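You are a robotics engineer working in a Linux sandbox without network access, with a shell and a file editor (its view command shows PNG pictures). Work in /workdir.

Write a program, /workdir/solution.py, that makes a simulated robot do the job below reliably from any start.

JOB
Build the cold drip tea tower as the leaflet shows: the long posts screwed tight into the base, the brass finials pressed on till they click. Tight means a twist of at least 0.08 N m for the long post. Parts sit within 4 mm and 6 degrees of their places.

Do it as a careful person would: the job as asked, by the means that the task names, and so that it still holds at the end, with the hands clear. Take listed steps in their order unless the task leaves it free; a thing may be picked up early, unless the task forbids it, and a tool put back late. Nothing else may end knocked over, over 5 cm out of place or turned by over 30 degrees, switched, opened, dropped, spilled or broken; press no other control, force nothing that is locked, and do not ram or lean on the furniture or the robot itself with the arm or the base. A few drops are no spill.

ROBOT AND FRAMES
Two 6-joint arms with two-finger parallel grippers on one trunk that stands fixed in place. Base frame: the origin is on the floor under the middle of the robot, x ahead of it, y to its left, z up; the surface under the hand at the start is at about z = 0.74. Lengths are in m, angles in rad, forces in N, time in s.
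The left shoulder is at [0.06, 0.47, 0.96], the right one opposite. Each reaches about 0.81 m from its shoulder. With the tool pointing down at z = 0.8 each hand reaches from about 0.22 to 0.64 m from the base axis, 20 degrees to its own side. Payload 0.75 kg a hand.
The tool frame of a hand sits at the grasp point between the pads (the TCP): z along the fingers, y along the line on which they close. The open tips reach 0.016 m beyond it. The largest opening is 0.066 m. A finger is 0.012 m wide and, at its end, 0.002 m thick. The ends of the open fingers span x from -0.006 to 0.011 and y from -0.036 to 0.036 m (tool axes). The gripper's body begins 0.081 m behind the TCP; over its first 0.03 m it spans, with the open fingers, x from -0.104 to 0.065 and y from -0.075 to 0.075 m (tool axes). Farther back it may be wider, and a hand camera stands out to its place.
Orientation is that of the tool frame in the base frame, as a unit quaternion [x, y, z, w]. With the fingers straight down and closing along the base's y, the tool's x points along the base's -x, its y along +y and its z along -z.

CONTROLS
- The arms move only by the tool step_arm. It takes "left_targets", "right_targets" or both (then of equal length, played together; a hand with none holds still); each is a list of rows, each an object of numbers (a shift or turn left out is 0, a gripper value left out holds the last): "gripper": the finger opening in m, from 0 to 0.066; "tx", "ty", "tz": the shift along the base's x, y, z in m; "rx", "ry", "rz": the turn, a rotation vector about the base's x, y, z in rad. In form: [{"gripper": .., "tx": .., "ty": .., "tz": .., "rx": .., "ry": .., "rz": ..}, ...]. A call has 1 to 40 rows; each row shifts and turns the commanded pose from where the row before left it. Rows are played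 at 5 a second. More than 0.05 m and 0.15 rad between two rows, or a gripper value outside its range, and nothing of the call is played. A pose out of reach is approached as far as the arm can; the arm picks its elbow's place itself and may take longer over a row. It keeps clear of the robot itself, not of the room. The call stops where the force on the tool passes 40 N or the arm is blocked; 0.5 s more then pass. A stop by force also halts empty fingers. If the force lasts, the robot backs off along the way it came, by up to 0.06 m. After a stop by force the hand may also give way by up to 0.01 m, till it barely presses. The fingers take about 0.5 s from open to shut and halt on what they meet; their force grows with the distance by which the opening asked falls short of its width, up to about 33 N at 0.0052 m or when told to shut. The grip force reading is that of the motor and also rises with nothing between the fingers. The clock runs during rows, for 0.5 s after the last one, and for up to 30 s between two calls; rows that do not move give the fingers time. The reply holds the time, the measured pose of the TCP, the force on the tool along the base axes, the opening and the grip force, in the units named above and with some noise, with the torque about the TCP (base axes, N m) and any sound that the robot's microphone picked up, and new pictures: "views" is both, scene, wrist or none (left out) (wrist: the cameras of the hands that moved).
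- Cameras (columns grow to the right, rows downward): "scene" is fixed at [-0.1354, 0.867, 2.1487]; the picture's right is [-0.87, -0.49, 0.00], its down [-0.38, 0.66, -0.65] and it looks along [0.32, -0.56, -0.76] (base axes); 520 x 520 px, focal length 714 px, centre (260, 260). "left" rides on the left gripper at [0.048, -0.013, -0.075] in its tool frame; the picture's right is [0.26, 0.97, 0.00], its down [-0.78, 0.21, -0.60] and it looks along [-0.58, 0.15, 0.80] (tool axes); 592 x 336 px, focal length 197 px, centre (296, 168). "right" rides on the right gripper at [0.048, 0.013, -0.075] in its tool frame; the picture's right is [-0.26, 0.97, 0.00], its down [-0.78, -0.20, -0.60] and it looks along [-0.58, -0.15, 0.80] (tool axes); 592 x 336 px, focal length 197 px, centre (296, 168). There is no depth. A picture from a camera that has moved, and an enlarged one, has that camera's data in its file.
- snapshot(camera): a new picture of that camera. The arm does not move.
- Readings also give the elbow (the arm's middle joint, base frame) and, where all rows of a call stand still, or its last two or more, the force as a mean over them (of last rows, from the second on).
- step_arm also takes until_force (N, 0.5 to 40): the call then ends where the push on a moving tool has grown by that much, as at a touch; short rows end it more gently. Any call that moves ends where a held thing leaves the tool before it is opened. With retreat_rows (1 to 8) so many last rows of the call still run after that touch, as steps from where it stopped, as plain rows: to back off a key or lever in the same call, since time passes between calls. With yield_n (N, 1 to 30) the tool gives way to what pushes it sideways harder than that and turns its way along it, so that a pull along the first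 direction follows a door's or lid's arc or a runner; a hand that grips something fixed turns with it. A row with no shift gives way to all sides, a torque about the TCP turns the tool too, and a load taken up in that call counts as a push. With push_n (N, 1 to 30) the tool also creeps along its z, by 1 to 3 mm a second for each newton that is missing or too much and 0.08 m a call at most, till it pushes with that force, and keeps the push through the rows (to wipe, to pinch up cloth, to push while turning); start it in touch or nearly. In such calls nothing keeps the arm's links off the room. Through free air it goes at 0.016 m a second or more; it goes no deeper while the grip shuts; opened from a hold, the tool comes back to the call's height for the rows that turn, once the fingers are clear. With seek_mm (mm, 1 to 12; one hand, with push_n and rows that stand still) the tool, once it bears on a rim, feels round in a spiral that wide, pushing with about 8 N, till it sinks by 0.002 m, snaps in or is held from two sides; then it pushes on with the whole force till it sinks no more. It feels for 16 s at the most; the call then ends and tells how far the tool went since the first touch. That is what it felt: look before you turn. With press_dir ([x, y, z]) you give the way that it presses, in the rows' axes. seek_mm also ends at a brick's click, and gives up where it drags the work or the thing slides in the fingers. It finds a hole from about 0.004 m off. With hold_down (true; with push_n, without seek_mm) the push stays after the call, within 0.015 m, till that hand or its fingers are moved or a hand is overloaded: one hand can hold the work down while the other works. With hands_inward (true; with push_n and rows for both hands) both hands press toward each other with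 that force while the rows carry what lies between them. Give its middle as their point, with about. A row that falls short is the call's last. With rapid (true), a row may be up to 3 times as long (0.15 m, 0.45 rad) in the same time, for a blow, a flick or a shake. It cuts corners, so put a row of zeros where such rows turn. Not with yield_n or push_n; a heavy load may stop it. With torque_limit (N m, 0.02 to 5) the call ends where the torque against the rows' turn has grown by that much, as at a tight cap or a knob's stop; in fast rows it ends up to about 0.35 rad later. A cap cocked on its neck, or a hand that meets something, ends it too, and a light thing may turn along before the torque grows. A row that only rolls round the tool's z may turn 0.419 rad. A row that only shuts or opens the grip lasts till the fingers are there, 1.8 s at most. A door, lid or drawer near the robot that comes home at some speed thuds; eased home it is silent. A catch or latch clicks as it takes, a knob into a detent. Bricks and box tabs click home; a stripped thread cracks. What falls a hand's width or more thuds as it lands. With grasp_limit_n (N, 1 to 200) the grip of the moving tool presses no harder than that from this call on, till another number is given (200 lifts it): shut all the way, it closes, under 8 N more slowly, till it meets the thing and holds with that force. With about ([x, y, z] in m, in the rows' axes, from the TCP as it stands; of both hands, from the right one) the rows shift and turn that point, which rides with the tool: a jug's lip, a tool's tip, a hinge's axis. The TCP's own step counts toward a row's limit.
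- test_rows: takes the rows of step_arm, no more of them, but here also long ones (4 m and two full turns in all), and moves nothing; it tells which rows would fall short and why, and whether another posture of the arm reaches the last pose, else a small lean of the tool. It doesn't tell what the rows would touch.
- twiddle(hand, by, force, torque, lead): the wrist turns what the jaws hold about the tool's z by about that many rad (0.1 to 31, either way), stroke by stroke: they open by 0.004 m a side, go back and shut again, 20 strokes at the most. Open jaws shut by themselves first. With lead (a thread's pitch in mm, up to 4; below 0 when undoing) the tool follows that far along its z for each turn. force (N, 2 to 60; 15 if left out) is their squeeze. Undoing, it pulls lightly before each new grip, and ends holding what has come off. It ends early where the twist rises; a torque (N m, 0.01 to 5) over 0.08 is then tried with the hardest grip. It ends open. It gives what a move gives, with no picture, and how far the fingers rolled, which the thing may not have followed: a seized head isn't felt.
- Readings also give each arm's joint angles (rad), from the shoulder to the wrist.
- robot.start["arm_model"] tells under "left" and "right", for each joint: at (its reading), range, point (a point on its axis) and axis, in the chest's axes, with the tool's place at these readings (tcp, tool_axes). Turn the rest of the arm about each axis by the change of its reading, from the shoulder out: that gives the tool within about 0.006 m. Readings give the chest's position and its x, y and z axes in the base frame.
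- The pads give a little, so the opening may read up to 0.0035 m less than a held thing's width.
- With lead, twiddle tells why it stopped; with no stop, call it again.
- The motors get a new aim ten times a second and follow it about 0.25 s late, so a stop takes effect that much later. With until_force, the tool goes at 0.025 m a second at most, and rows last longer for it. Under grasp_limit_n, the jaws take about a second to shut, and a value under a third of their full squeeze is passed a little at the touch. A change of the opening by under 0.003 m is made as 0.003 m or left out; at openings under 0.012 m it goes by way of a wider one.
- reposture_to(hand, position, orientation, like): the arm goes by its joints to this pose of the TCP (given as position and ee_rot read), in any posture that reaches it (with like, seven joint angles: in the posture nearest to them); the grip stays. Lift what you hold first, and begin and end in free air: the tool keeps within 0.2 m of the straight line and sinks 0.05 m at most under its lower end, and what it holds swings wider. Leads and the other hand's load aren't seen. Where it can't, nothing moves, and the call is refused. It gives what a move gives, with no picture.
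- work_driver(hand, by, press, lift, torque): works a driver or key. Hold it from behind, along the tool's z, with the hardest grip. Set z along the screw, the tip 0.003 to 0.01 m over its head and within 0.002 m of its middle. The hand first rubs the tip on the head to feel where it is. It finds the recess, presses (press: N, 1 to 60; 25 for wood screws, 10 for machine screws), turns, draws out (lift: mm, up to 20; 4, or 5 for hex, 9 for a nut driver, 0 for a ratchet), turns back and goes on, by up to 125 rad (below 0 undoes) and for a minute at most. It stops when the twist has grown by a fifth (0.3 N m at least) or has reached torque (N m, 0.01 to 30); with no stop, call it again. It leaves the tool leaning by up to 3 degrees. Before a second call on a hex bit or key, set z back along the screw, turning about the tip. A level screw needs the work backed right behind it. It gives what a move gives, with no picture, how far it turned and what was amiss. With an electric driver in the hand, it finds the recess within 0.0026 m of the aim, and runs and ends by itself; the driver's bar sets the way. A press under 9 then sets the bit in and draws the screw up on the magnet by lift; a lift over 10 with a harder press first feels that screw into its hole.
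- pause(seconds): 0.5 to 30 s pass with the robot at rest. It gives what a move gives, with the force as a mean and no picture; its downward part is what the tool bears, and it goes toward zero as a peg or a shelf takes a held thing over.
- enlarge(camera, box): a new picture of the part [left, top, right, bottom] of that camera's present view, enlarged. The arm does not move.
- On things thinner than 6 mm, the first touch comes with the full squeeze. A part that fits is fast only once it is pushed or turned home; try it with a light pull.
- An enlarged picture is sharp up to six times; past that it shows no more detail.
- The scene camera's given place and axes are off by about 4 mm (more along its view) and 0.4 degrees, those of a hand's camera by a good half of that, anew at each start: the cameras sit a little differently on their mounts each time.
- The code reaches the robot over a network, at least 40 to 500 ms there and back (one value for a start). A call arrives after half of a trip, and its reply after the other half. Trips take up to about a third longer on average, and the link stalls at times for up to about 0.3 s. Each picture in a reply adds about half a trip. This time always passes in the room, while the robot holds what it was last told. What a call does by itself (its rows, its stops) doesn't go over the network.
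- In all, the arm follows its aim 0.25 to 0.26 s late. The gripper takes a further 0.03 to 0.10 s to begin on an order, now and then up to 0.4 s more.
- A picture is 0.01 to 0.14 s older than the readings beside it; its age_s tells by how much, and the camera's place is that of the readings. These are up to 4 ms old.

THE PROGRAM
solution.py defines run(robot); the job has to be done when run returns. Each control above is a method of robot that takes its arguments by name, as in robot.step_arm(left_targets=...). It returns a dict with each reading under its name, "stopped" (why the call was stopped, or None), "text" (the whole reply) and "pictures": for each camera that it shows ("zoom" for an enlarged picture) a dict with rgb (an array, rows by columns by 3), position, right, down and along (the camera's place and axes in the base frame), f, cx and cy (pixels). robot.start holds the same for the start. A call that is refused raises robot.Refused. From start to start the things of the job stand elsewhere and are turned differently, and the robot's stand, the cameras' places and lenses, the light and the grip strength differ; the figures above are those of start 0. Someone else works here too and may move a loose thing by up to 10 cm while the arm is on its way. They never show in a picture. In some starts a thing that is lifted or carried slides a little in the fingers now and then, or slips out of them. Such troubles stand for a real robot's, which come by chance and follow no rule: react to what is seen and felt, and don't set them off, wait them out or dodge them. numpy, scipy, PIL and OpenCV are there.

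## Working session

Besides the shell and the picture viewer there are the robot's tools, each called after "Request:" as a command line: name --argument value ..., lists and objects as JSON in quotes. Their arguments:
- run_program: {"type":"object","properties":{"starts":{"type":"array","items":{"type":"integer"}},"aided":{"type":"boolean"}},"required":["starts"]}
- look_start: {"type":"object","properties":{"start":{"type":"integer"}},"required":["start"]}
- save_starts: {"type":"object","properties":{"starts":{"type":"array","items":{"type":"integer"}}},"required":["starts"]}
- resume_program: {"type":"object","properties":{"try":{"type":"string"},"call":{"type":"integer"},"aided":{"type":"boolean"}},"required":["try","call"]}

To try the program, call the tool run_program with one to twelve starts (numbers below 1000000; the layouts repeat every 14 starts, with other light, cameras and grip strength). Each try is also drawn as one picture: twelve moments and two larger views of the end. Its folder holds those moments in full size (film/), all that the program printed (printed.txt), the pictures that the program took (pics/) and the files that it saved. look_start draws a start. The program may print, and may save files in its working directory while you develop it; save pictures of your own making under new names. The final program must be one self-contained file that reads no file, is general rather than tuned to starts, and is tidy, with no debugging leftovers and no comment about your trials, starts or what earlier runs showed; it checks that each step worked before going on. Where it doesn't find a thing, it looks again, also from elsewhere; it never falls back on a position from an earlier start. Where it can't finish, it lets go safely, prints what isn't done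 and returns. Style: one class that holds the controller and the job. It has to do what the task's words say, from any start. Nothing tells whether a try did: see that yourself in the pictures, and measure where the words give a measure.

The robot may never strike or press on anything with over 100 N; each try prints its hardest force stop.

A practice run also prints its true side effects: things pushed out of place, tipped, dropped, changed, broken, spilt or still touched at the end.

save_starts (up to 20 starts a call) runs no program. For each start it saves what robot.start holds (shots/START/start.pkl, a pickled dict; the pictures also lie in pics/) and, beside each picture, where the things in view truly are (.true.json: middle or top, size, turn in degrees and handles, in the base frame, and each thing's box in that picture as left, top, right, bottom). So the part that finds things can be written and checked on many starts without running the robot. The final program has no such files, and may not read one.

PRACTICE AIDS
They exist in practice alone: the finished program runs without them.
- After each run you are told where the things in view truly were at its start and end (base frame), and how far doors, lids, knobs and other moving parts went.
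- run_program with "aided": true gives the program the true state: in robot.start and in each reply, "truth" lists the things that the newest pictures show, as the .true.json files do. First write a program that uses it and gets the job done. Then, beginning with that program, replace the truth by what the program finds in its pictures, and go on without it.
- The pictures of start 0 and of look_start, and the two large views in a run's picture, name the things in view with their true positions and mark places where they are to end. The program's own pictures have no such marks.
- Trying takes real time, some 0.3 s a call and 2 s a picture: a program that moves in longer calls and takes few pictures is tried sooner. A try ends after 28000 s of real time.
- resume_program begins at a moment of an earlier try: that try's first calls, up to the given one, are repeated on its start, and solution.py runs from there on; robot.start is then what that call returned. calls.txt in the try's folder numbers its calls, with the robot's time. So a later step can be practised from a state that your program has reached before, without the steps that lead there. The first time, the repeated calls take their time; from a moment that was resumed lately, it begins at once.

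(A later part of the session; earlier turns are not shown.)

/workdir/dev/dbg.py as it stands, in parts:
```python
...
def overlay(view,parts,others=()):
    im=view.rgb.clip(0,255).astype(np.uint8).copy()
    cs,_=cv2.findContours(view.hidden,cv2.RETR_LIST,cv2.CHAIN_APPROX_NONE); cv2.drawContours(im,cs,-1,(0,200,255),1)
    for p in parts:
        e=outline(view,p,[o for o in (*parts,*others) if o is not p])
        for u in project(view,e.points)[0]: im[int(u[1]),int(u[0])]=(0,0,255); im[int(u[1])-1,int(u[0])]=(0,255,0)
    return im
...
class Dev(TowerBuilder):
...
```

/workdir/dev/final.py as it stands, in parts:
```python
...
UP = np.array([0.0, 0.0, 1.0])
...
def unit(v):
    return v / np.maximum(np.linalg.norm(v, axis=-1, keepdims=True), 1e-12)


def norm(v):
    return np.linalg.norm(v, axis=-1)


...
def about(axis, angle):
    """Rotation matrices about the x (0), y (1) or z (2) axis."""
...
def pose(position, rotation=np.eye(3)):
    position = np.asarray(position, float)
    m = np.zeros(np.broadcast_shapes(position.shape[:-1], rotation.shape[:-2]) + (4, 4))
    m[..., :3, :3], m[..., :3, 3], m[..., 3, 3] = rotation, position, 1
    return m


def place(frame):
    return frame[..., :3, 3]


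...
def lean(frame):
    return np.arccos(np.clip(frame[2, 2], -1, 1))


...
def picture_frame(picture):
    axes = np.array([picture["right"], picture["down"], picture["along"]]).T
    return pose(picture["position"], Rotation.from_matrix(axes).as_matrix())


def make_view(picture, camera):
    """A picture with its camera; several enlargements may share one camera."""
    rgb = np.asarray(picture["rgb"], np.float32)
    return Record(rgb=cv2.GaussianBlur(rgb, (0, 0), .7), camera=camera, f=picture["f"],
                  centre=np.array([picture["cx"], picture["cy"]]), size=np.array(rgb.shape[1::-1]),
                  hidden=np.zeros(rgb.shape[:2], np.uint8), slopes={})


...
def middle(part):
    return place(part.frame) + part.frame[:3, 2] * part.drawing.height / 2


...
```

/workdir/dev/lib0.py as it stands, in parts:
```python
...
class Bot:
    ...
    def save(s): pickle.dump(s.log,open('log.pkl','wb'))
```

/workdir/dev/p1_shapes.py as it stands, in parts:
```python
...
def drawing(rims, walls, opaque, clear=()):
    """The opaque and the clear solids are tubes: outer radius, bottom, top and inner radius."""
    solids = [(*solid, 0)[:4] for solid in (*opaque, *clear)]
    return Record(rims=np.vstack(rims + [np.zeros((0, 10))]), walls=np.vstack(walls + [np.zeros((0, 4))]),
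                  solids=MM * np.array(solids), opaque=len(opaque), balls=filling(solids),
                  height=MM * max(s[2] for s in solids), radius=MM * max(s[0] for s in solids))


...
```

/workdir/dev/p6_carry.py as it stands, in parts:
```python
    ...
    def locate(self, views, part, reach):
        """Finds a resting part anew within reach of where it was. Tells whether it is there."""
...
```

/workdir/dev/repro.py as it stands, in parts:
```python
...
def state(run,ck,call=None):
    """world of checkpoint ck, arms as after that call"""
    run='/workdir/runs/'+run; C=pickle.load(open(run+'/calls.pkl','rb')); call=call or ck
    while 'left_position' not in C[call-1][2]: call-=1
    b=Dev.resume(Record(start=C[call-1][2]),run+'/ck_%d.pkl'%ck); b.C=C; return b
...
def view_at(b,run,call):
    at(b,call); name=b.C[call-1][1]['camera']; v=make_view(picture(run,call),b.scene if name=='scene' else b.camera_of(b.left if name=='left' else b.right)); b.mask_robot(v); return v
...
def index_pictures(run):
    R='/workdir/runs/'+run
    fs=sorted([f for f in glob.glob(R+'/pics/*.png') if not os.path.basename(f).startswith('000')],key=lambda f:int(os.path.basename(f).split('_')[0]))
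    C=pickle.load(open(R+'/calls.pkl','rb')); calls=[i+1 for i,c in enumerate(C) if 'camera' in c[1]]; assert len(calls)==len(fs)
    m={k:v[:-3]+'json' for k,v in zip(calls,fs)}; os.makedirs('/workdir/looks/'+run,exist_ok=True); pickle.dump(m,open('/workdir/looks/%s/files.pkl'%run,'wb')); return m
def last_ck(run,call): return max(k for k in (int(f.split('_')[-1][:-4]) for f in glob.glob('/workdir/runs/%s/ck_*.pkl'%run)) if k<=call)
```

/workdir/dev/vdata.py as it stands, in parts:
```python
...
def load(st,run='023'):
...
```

View /tmp/m.png

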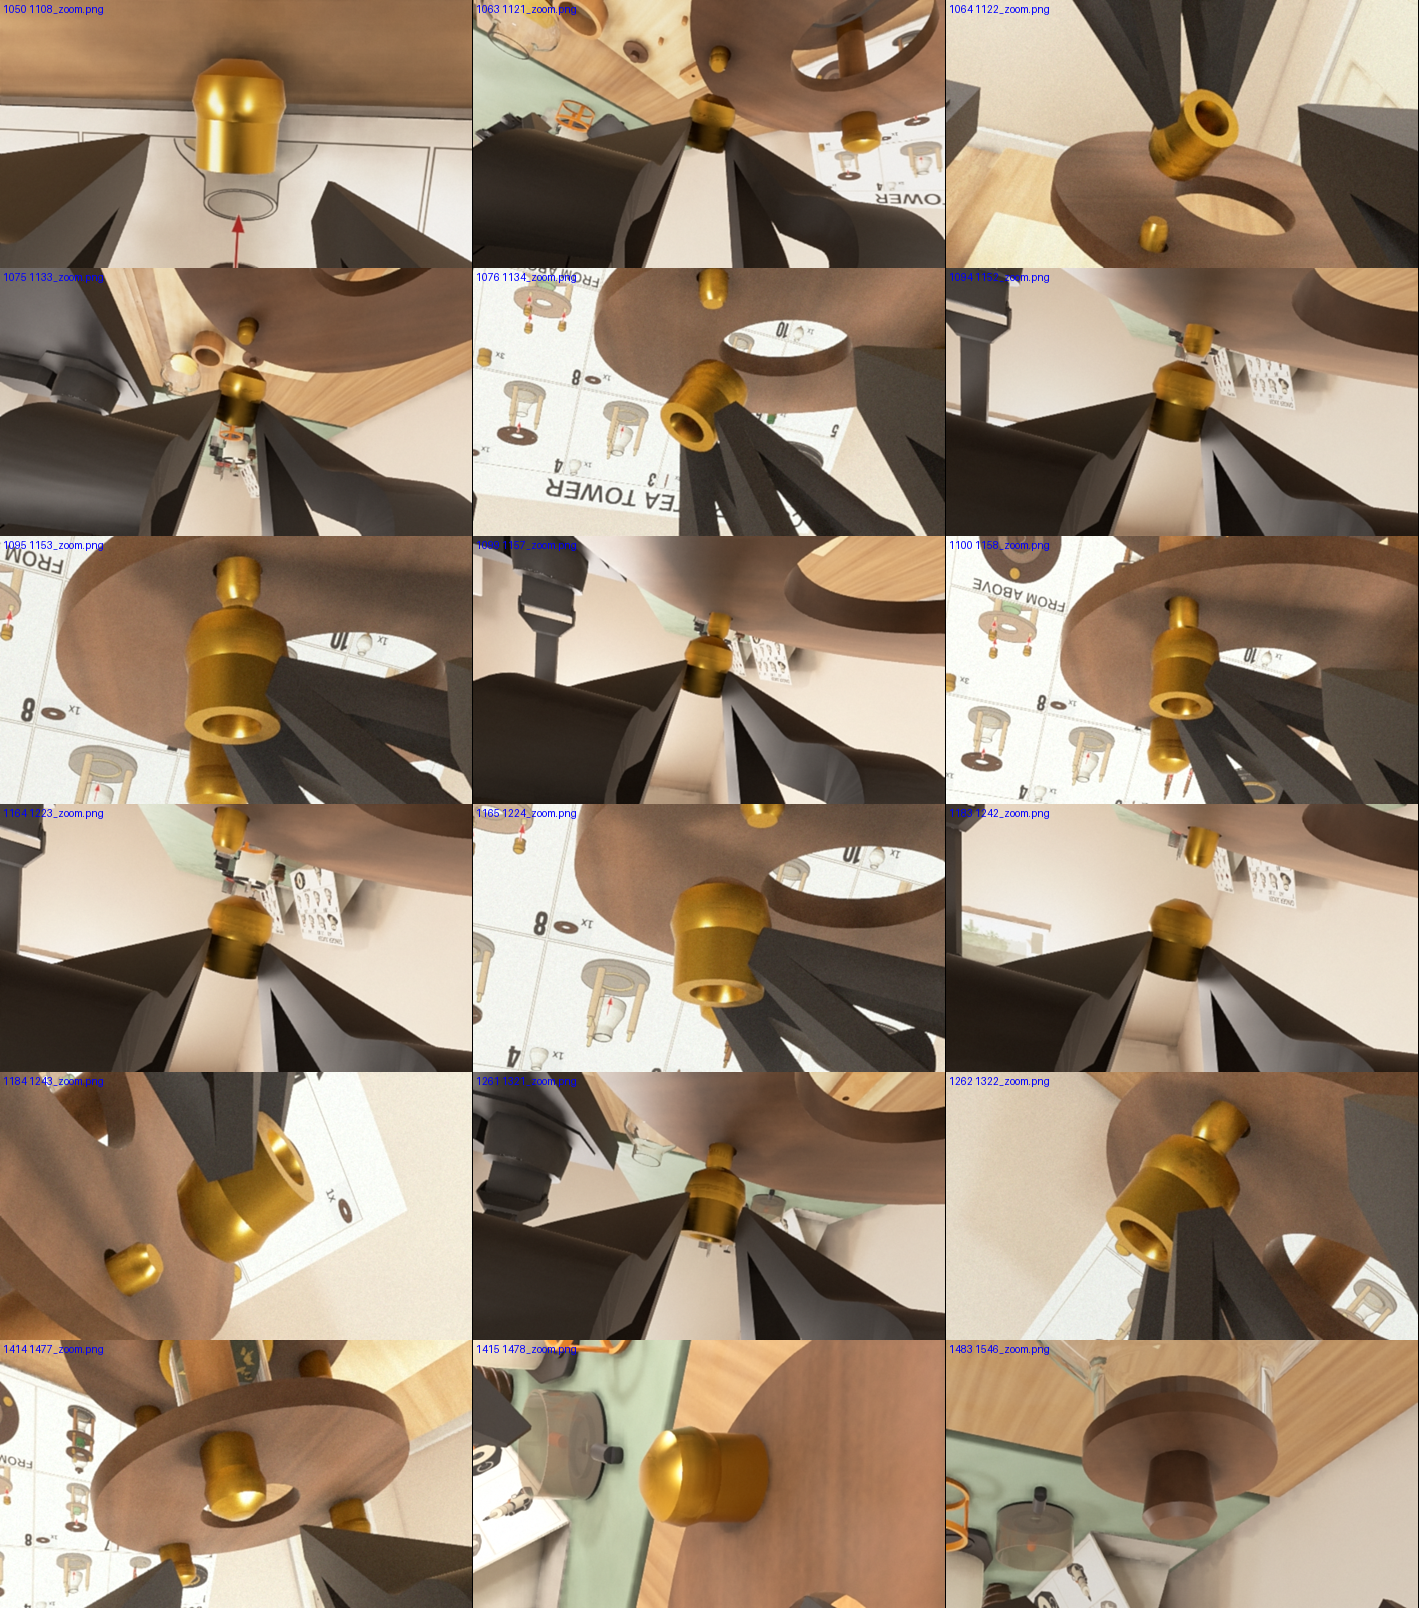

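```bash
cd /workdir/dev; cat > t_flip.py <<'E'
exec(open('repro.py').read())
import re
Dev.trace=lambda *a:None
np.set_printoptions(precision=2)
def flipped(p): return p.frame@pose(p.drawing.height*UP,about(0,np.pi))
for run in sys.argv[1:]:
    if not os.path.exists('/workdir/looks/%s/files.pkl'%run): index_pictures(run)
    Ls=open('/workdir/runs/%s/log.txt'%run).read().split('\n')
    for i,l in enumerate(Ls):
        m=re.match(r'== plan .* : finial \[([^\]]*)\]',l)
        if not m: continue
        pos=np.array(m.group(1).split(),float)*1e-3
        try: calls=[int(Ls[i+k].split()[0]) for k in (1,2)]
        except Exception: continue
        b=state(run,last_ck(run,calls[0]),calls[0])
        P=[p for p in b.parts if p.kind=='finial' and p.frame is not None and norm(place(p.frame)-pos)<.004]
        if not P: print(run,calls,'moved'); continue
        p=P[0]; p.lost=False; out=[]
        for c,reach in zip(calls,(.012,.004)):
            v=view_at(b,run,c); ok=b.locate([v],p,reach); good=p.frame; a=(p.match,p.seen)
            p.frame=flipped(p); ok2=b.locate([v],p,.006); out.append('%.2f/%d flip %.2f/%d dz %.1f'%(*a,p.match,p.seen,(middle(p)[2]-(place(good)+good[:3,2]*.013)[2])*1e3)); p.frame=good
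        print(run,calls,'lean %.1f'%lean(p.frame),*out,sep=' | ',flush=True)
E
(timeout 560 python3 t_flip.py 036_start9{4,5,6,7,8,9} 036_start10{0,1,2,3} > /tmp/f1.txt 2>&1 &  timeout 560 python3 t_flip.py 033_start{84,85,86,87,88,89,90,91,92,93} > /tmp/f2.txt 2>&1; wait); cat /tmp/f1.txt /tmp/f2.txt
```

```text
036_start94 | [754, 758] | lean 0.0 | 0.84/38 flip 0.68/57 dz -3.6 | 0.84/38 flip 0.60/57 dz -3.6
036_start94 | [801, 804] | lean 0.0 | 0.87/39 flip 0.62/53 dz -3.3 | 0.82/39 flip 0.64/53 dz -3.8
036_start94 | [840, 844] | lean 0.0 | 0.79/39 flip 0.58/53 dz -2.8 | 0.82/38 flip 0.64/53 dz -3.6
036_start95 | [1006, 1008] | lean 2.5 | 1.00/53 flip 0.69/39 dz 2.8 | 1.00/53 flip 0.72/39 dz 2.8
036_start95 [1039, 1042] moved
036_start95 | [1079, 1081] | lean 0.0 | 0.95/39 flip 0.49/53 dz -3.6 | 0.87/39 flip 0.45/53 dz 0.0
036_start95 | [1118, 1120] | lean 0.0 | 0.85/40 flip 0.42/53 dz 0.0 | 0.82/39 flip 0.47/53 dz -0.0
036_start96 | [869, 871] | lean 0.0 | 0.80/40 flip 0.55/53 dz -3.8 | 0.82/39 flip 0.53/53 dz -3.4
036_start96 | [907, 910] | lean 0.0 | 0.85/39 flip 0.59/51 dz -2.5 | 0.85/39 flip 0.53/53 dz -3.0
036_start96 | [945, 947] | lean 0.0 | 0.85/39 flip 0.64/53 dz -3.3 | 0.84/43 flip 0.58/53 dz -3.7
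036_start97 | [68, 72] | lean 0.0 | 0.92/39 flip 0.70/47 dz -3.8 | 0.92/39 flip 0.70/47 dz -3.1
036_start97 | [896, 900] | lean 0.0 | 0.87/39 flip 0.58/53 dz -2.6 | 0.90/39 flip 0.47/53 dz 0.0
036_start97 | [938, 940] | lean 0.0 | 0.95/39 flip 0.58/53 dz -3.8 | 0.97/39 flip 0.55/53 dz -0.5
036_start97 | [976, 978] | lean 0.0 | 0.87/39 flip 0.78/50 dz -3.6 | 0.87/39 flip 0.79/53 dz -3.9
036_start98 | [736, 738] | lean 0.0 | 0.87/38 flip 0.47/57 dz 1.0 | 0.84/38 flip 0.49/57 dz 0.1
036_start98 | [777, 779] | lean 0.0 | 0.92/39 flip 0.53/53 dz -3.7 | 0.82/39 flip 0.43/53 dz 0.0
036_start98 | [816, 818] | lean 0.0 | 1.00/31 flip 0.61/41 dz -2.9 | 0.91/33 flip 0.67/43 dz -2.7
036_start99 | [884, 887] | lean 0.0 | 0.80/40 flip 0.57/53 dz -3.8 | 0.85/39 flip 0.57/53 dz -3.6
036_start99 [929, 933] moved
036_start99 | [969, 972] | lean 0.0 | 0.80/41 flip 0.45/53 dz -0.0 | 0.79/39 flip 0.51/53 dz -3.9
036_start99 | [1013, 1015] | lean 0.0 | 0.97/39 flip 0.57/53 dz -3.7 | 0.95/39 flip 0.53/53 dz -3.4
036_start99 | [1057, 1061] | lean 0.0 | 0.83/41 flip 0.60/53 dz -4.1 | 0.82/39 flip 0.57/53 dz -5.8
036_start100 | [1037, 1040] | lean 0.0 | 0.80/40 flip 0.47/53 dz 0.0 | 0.77/39 flip 0.45/53 dz 0.0
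036_start100 | [1084, 1086] | lean 0.0 | 0.90/39 flip 0.55/53 dz -3.1 | 0.87/39 flip 0.64/53 dz -2.8
036_start100 | [1121, 1123] | lean 0.0 | 0.90/39 flip 0.62/53 dz -3.5 | 0.85/39 flip 0.58/53 dz -3.5
036_start101 | [1014, 1017] | lean 0.0 | 0.80/41 flip 0.43/53 dz 0.0 | 0.82/39 flip 0.47/53 dz 0.0
036_start101 | [1053, 1056] | lean 0.0 | 0.95/39 flip 0.64/53 dz -3.4 | 0.87/39 flip 0.49/53 dz -1.5
036_start101 | [1096, 1098] | lean 0.0 | 0.84/43 flip 0.49/53 dz -0.6 | 0.88/40 flip 0.42/53 dz 0.0
036_start102 | [990, 992] | lean 0.0 | 0.97/39 flip 0.51/53 dz -3.5 | 0.90/39 flip 0.51/53 dz -3.4
036_start102 | [1031, 1033] | lean 0.0 | 0.93/43 flip 0.62/53 dz -5.0 | 0.88/41 flip 0.58/53 dz -3.9
036_start102 [1085, 1088] moved
036_start103 | [853, 856] | lean 0.0 | 0.78/41 flip 0.60/53 dz -3.7 | 0.82/39 flip 0.60/53 dz -3.5
036_start103 | [894, 896] | lean 0.0 | 0.87/39 flip 0.62/50 dz -2.5 | 0.90/39 flip 0.62/53 dz -3.6
036_start103 | [931, 933] | lean 0.0 | 0.87/39 flip 0.60/53 dz -3.5 | 0.81/43 flip 0.62/53 dz -3.4
033_start84 | [737, 739] | lean 0.0 | 0.84/38 flip 0.53/57 dz 1.1 | 0.89/37 flip 0.53/57 dz 0.3
033_start84 | [771, 773] | lean 0.0 | 0.95/39 flip 0.49/53 dz 0.1 | 0.85/39 flip 0.58/53 dz -3.4
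033_start84 | [809, 811] | lean 0.0 | 0.94/31 flip 0.60/42 dz -2.9 | 0.86/37 flip 0.72/47 dz -2.5
033_start85 | [836, 838] | lean 0.0 | 0.75/40 flip 0.60/53 dz -3.6 | 0.82/40 flip 0.60/53 dz -3.6
033_start85 | [873, 876] | lean 0.0 | 0.92/39 flip 0.63/51 dz -2.9 | 0.95/39 flip 0.43/53 dz 0.0
033_start85 | [914, 916] | lean 0.0 | 0.87/39 flip 0.57/53 dz -3.9 | 0.85/39 flip 0.60/53 dz -3.6
033_start86 | [1003, 1006] | lean 0.0 | 0.78/40 flip 0.51/53 dz -3.4 | 0.80/40 flip 0.45/53 dz 0.0
033_start86 | [1041, 1043] | lean 0.0 | 0.87/39 flip 0.60/53 dz -3.6 | 0.82/39 flip 0.57/53 dz -3.1
033_start86 | [1079, 1081] | lean 0.0 | 0.92/39 flip 0.57/53 dz -3.2 | 0.92/39 flip 0.55/53 dz -3.5
033_start87 | [940, 942] | lean 0.0 | 0.78/40 flip 0.51/53 dz -3.6 | 0.85/39 flip 0.43/53 dz 0.0
033_start87 | [1011, 1013] | lean 0.0 | 0.92/39 flip 0.53/53 dz -0.4 | 0.92/39 flip 0.57/53 dz -1.6
033_start87 | [1048, 1050] | lean 0.0 | 0.85/39 flip 0.55/53 dz -3.5 | 0.84/43 flip 0.57/53 dz -3.6
033_start88 | [853, 855] | lean 0.0 | 0.87/39 flip 0.55/53 dz -3.7 | 0.92/39 flip 0.57/53 dz -3.5
033_start88 | [893, 895] | lean 0.0 | 0.84/43 flip 0.60/53 dz -3.4 | 0.90/40 flip 0.49/53 dz 0.0
033_start88 | [936, 938] | lean 0.0 | 0.87/39 flip 0.57/49 dz -3.4 | 0.87/39 flip 0.55/49 dz -1.7
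033_start89 | [902, 905] | lean 0.0 | 0.83/41 flip 0.53/53 dz -3.6 | 0.82/39 flip 0.55/53 dz -3.6
033_start89 | [940, 942] | lean 0.0 | 0.92/39 flip 0.56/50 dz -2.6 | 0.85/39 flip 0.57/51 dz -3.2
033_start89 | [980, 982] | lean 0.0 | 0.90/39 flip 0.55/53 dz -2.6 | 0.77/43 flip 0.51/53 dz -2.3
033_start90 | [874, 877] | lean 0.0 | 0.88/40 flip 0.47/53 dz -0.0 | 0.85/39 flip 0.43/53 dz 0.0
033_start90 | [912, 914] | lean 0.0 | 0.92/39 flip 0.57/53 dz -3.5 | 0.87/39 flip 0.43/53 dz 0.0
033_start90 | [952, 954] | lean 0.0 | 0.85/39 flip 0.55/53 dz -3.5 | 0.79/43 flip 0.64/53 dz -3.4
033_start91 | [1072, 1075] | lean 0.0 | 0.74/43 flip 0.62/53 dz -3.8 | 0.82/40 flip 0.53/53 dz -3.8
033_start91 | [1111, 1113] | lean 0.0 | 0.82/39 flip 0.51/51 dz -3.7 | 0.82/39 flip 0.53/53 dz -3.7
033_start91 | [1157, 1161] | lean 0.0 | 0.85/39 flip 0.53/53 dz -2.9 | 0.79/39 flip 0.64/53 dz -3.1
033_start92 | [888, 890] | lean 0.0 | 0.80/41 flip 0.60/53 dz -3.8 | 0.82/39 flip 0.62/53 dz -3.7
033_start92 | [930, 932] | lean 0.0 | 0.87/39 flip 0.69/48 dz -3.4 | 0.85/39 flip 0.69/49 dz -2.6
033_start92 | [970, 972] | lean 0.0 | 0.87/39 flip 0.49/53 dz -1.9 | 0.87/39 flip 0.55/53 dz -3.6
033_start93 | [835, 837] | lean 0.0 | 0.82/38 flip 0.49/57 dz -2.9 | 0.84/38 flip 0.47/53 dz 0.0
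033_start93 | [874, 876] | lean 0.0 | 0.90/39 flip 0.64/50 dz -2.8 | 0.95/39 flip 0.58/53 dz -3.6
033_start93 | [914, 918] | lean 1.5 | 0.92/51 flip 0.82/39 dz 0.3 | 0.94/51 flip 0.82/39 dz -0.1
033_start93 [943, 946] moved
```

```bash
cd /workdir/dev; cat > t_flip2.py <<'E'
exec(open('repro.py').read())
Dev.trace=lambda *a:None
np.set_printoptions(precision=2)
m=pickle.load(open('/tmp/m109.pkl','rb'))
b=state('036_start95',1001,1006); ims=[]
p=[p for p in b.parts if p.kind=='finial' and p.frame[0,3]>.65][0]; true=p.frame; print(middle(p),p.frame[:3,2])
for c in (1048,1050):
    f='/workdir/runs/037_start109/'+m[c]; d=json.load(open(f[:-3]+'json')); d['rgb']=np.array(Image.open(f).convert('RGB'))
    v=make_view(d,Record(name='left',frame=picture_frame(d),doubt=.003)); eye=place(v.camera.frame)
    ray=unit(v.camera.frame[:3,:3]@np.r_[(np.array([296,168])-v.centre)/v.f,1]); dist=(.753-eye[2])/ray[2]; print('eye',eye,'elev',np.arcsin(-ray[2]),dist)
    for D in (-.01,0,.01):
        mid=eye+ray*(dist+D)
        for name,R in (('upright',np.eye(3)),('true',true[:3,:3]),('flip of true',true[:3,:3]@about(0,np.pi)),('inverted',about(0,np.pi))):
            p.frame=pose(mid-.013*R[:,2],R); ok=b.locate([v],p,.012); print(c,D,name,ok,'%.2f/%d'%(p.match,p.seen),middle(p)*1e3)
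            if D==0: ims.append(overlay(v,[p]))
Image.fromarray(np.vstack([np.hstack(ims[:4]),np.hstack(ims[4:])])).resize((1776,504)).save('/tmp/m.png')
E
timeout 500 python3 t_flip2.py; grep -n "finial" ../runs/036_start95/log.txt | head -8
```

```text
[0.67 0.18 0.75] [-0.6   0.02 -0.8 ]
eye [0.56 0.21 0.84] elev 0.5822236018870198 0.1631257467117201
1048 -0.01 upright False 0.51/39 [684.32 175.42 758.5 ]
1048 -0.01 true True 0.93/42 [670.8  177.84 760.86]
1048 -0.01 flip of true True 0.62/42 [673.04 177.12 763.89]
1048 -0.01 inverted True 0.57/53 [672.77 177.67 759.1 ]
1048 0 upright True 0.54/39 [680.96 176.   755.28]
1048 0 true True 0.64/42 [690.72 174.26 748.6 ]
1048 0 flip of true True 0.62/42 [701.64 172.86 755.34]
1048 0 inverted False 0.40/53 [692.34 173.1  753.  ]
1048 0.01 upright False 0.49/39 [700.36 170.77 747.5 ]
1048 0.01 true True 0.69/42 [691.35 173.93 748.47]
1048 0.01 flip of true True 0.63/43 [700.34 173.54 756.07]
1048 0.01 inverted False 0.42/53 [700.36 170.77 747.5 ]
eye [0.57 0.21 0.83] elev 0.536754719677019 0.15019073518328727
1050 -0.01 upright False 0.47/43 [682.67 175.17 758.11]
1050 -0.01 true True 0.90/42 [670.19 178.19 760.62]
1050 -0.01 flip of true True 0.60/42 [672.6  177.15 763.4 ]
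1050 -0.01 inverted True 0.53/53 [671.3 178.2 760. ]
1050 0 upright True 0.56/43 [697.62 163.87 748.16]
1050 0 true True 0.86/42 [670.38 178.09 760.51]
1050 0 flip of true True 0.56/43 [697.75 173.96 750.54]
1050 0 inverted True 0.51/53 [671.81 178.06 759.51]
1050 0.01 upright False 0.47/43 [699.3  170.83 747.89]
1050 0.01 true True 0.68/38 [690.86 175.13 750.02]
1050 0.01 flip of true False 0.48/42 [699.3  170.83 747.89]
1050 0.01 inverted False 0.47/53 [699.3  170.83 747.89]
1:!  search 63 t160 ['glass', 'globe', 'flask', 'lid', 'finial', 'finial', 'finial']
15:   finial [578.9  61.5 762.1] lean 0 0 0.00
16:   finial [491.1 158.8 762.1] lean 0 0 0.00
17:   finial [668.9 183.7 753.9] lean 143 0 0.00
310:== plan finial : finial [676.7 183.4 764.3] left cost 8.1 tilt 0.60>0.32 cpu 52.8 t2172 [294.3 -91.4 761.4]
311:   1006 t2217 finial 53 1.00 [ 0.2 -1.2 -5.   0.1  4.5  0.2] F [0.7 0.1 0.5] w66.0
312:   1008 t2220 finial 53 1.00 [-0.5 -0.1  0.1 -0.3  1.2  0.8] F [-0.4  0.6 -0.1] w66.0
313:   1011 t2225 finial 53 1.00 [-0.2 -0.1  0.2 -3.6 -2.8 -5.3] F [-2.4  2.6  1.2] w36.9
```

View /tmp/m.png

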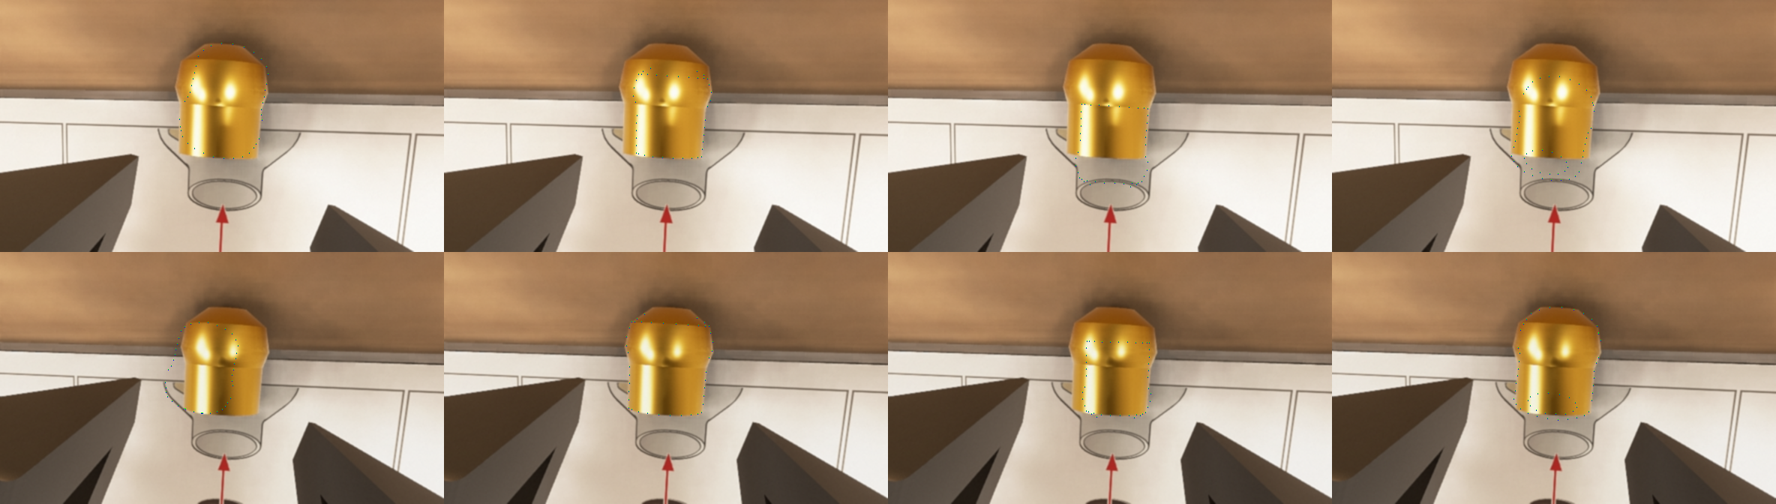

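```bash
cd /workdir; ls; ls dev; cmp solution.py dev/old/v12/final.py && echo same; wc -l solution.py
```

```text
dev
looks
pics
runs
shots
solution.py
start0
a1.py
a10.py
a11.py
a12.py
a13.py
a14.py
a15.py
a16.py
a18.py
a2.py
a3.py
a4.py
a5.py
a6.py
a7.py
a8.py
a9.py
dbg.py
dv.py
e1.py
e10.py
e11.py
e12.py
e13.py
e14.py
e15.py
e16.py
e17.py
e18.py
e19.py
e2.py
e20.py
e3.py
e4.py
e5.py
e6.py
e7.py
e8.py
e9.py
ed.py
final.py
kin.py
last.sh
lib0.py
log.txt
memmon.sh
mk.sh
mkfinal.py
mkp.sh
mon.sh
mont.py
offline.py
old
p0_math.py
p1_shapes.py
p2_vision.py
p3_ctl.py
p4_plan.py
p5_grasp.py
p6_carry.py
p7_job.py
p8_survey.py
pnp.py
rect.py
replay.py
repro.py
t_a.py
t_cal.py
t_close.py
t_crop.py
t_fall.py
t_fall2.py
t_find.py
t_fitg.py
t_flip.py
t_flip2.py
t_gap.py
t_globe.py
t_grasp.py
t_kin.py
t_kin2.py
t_looks.py
t_one.py
t_park.py
t_prof.py
t_r1.py
t_r10.py
t_r11.py
t_r12.py
t_r13.py
t_r2.py
t_r3.py
t_r4.py
t_r5.py
t_r6.py
t_r7.py
t_r8.py
t_r9.py
t_reg.py
t_shape.py
t_shape2.py
t_why.py
t_why9.py
tab.py
truths.pkl
vdata.py
same
2103 solution.py
```

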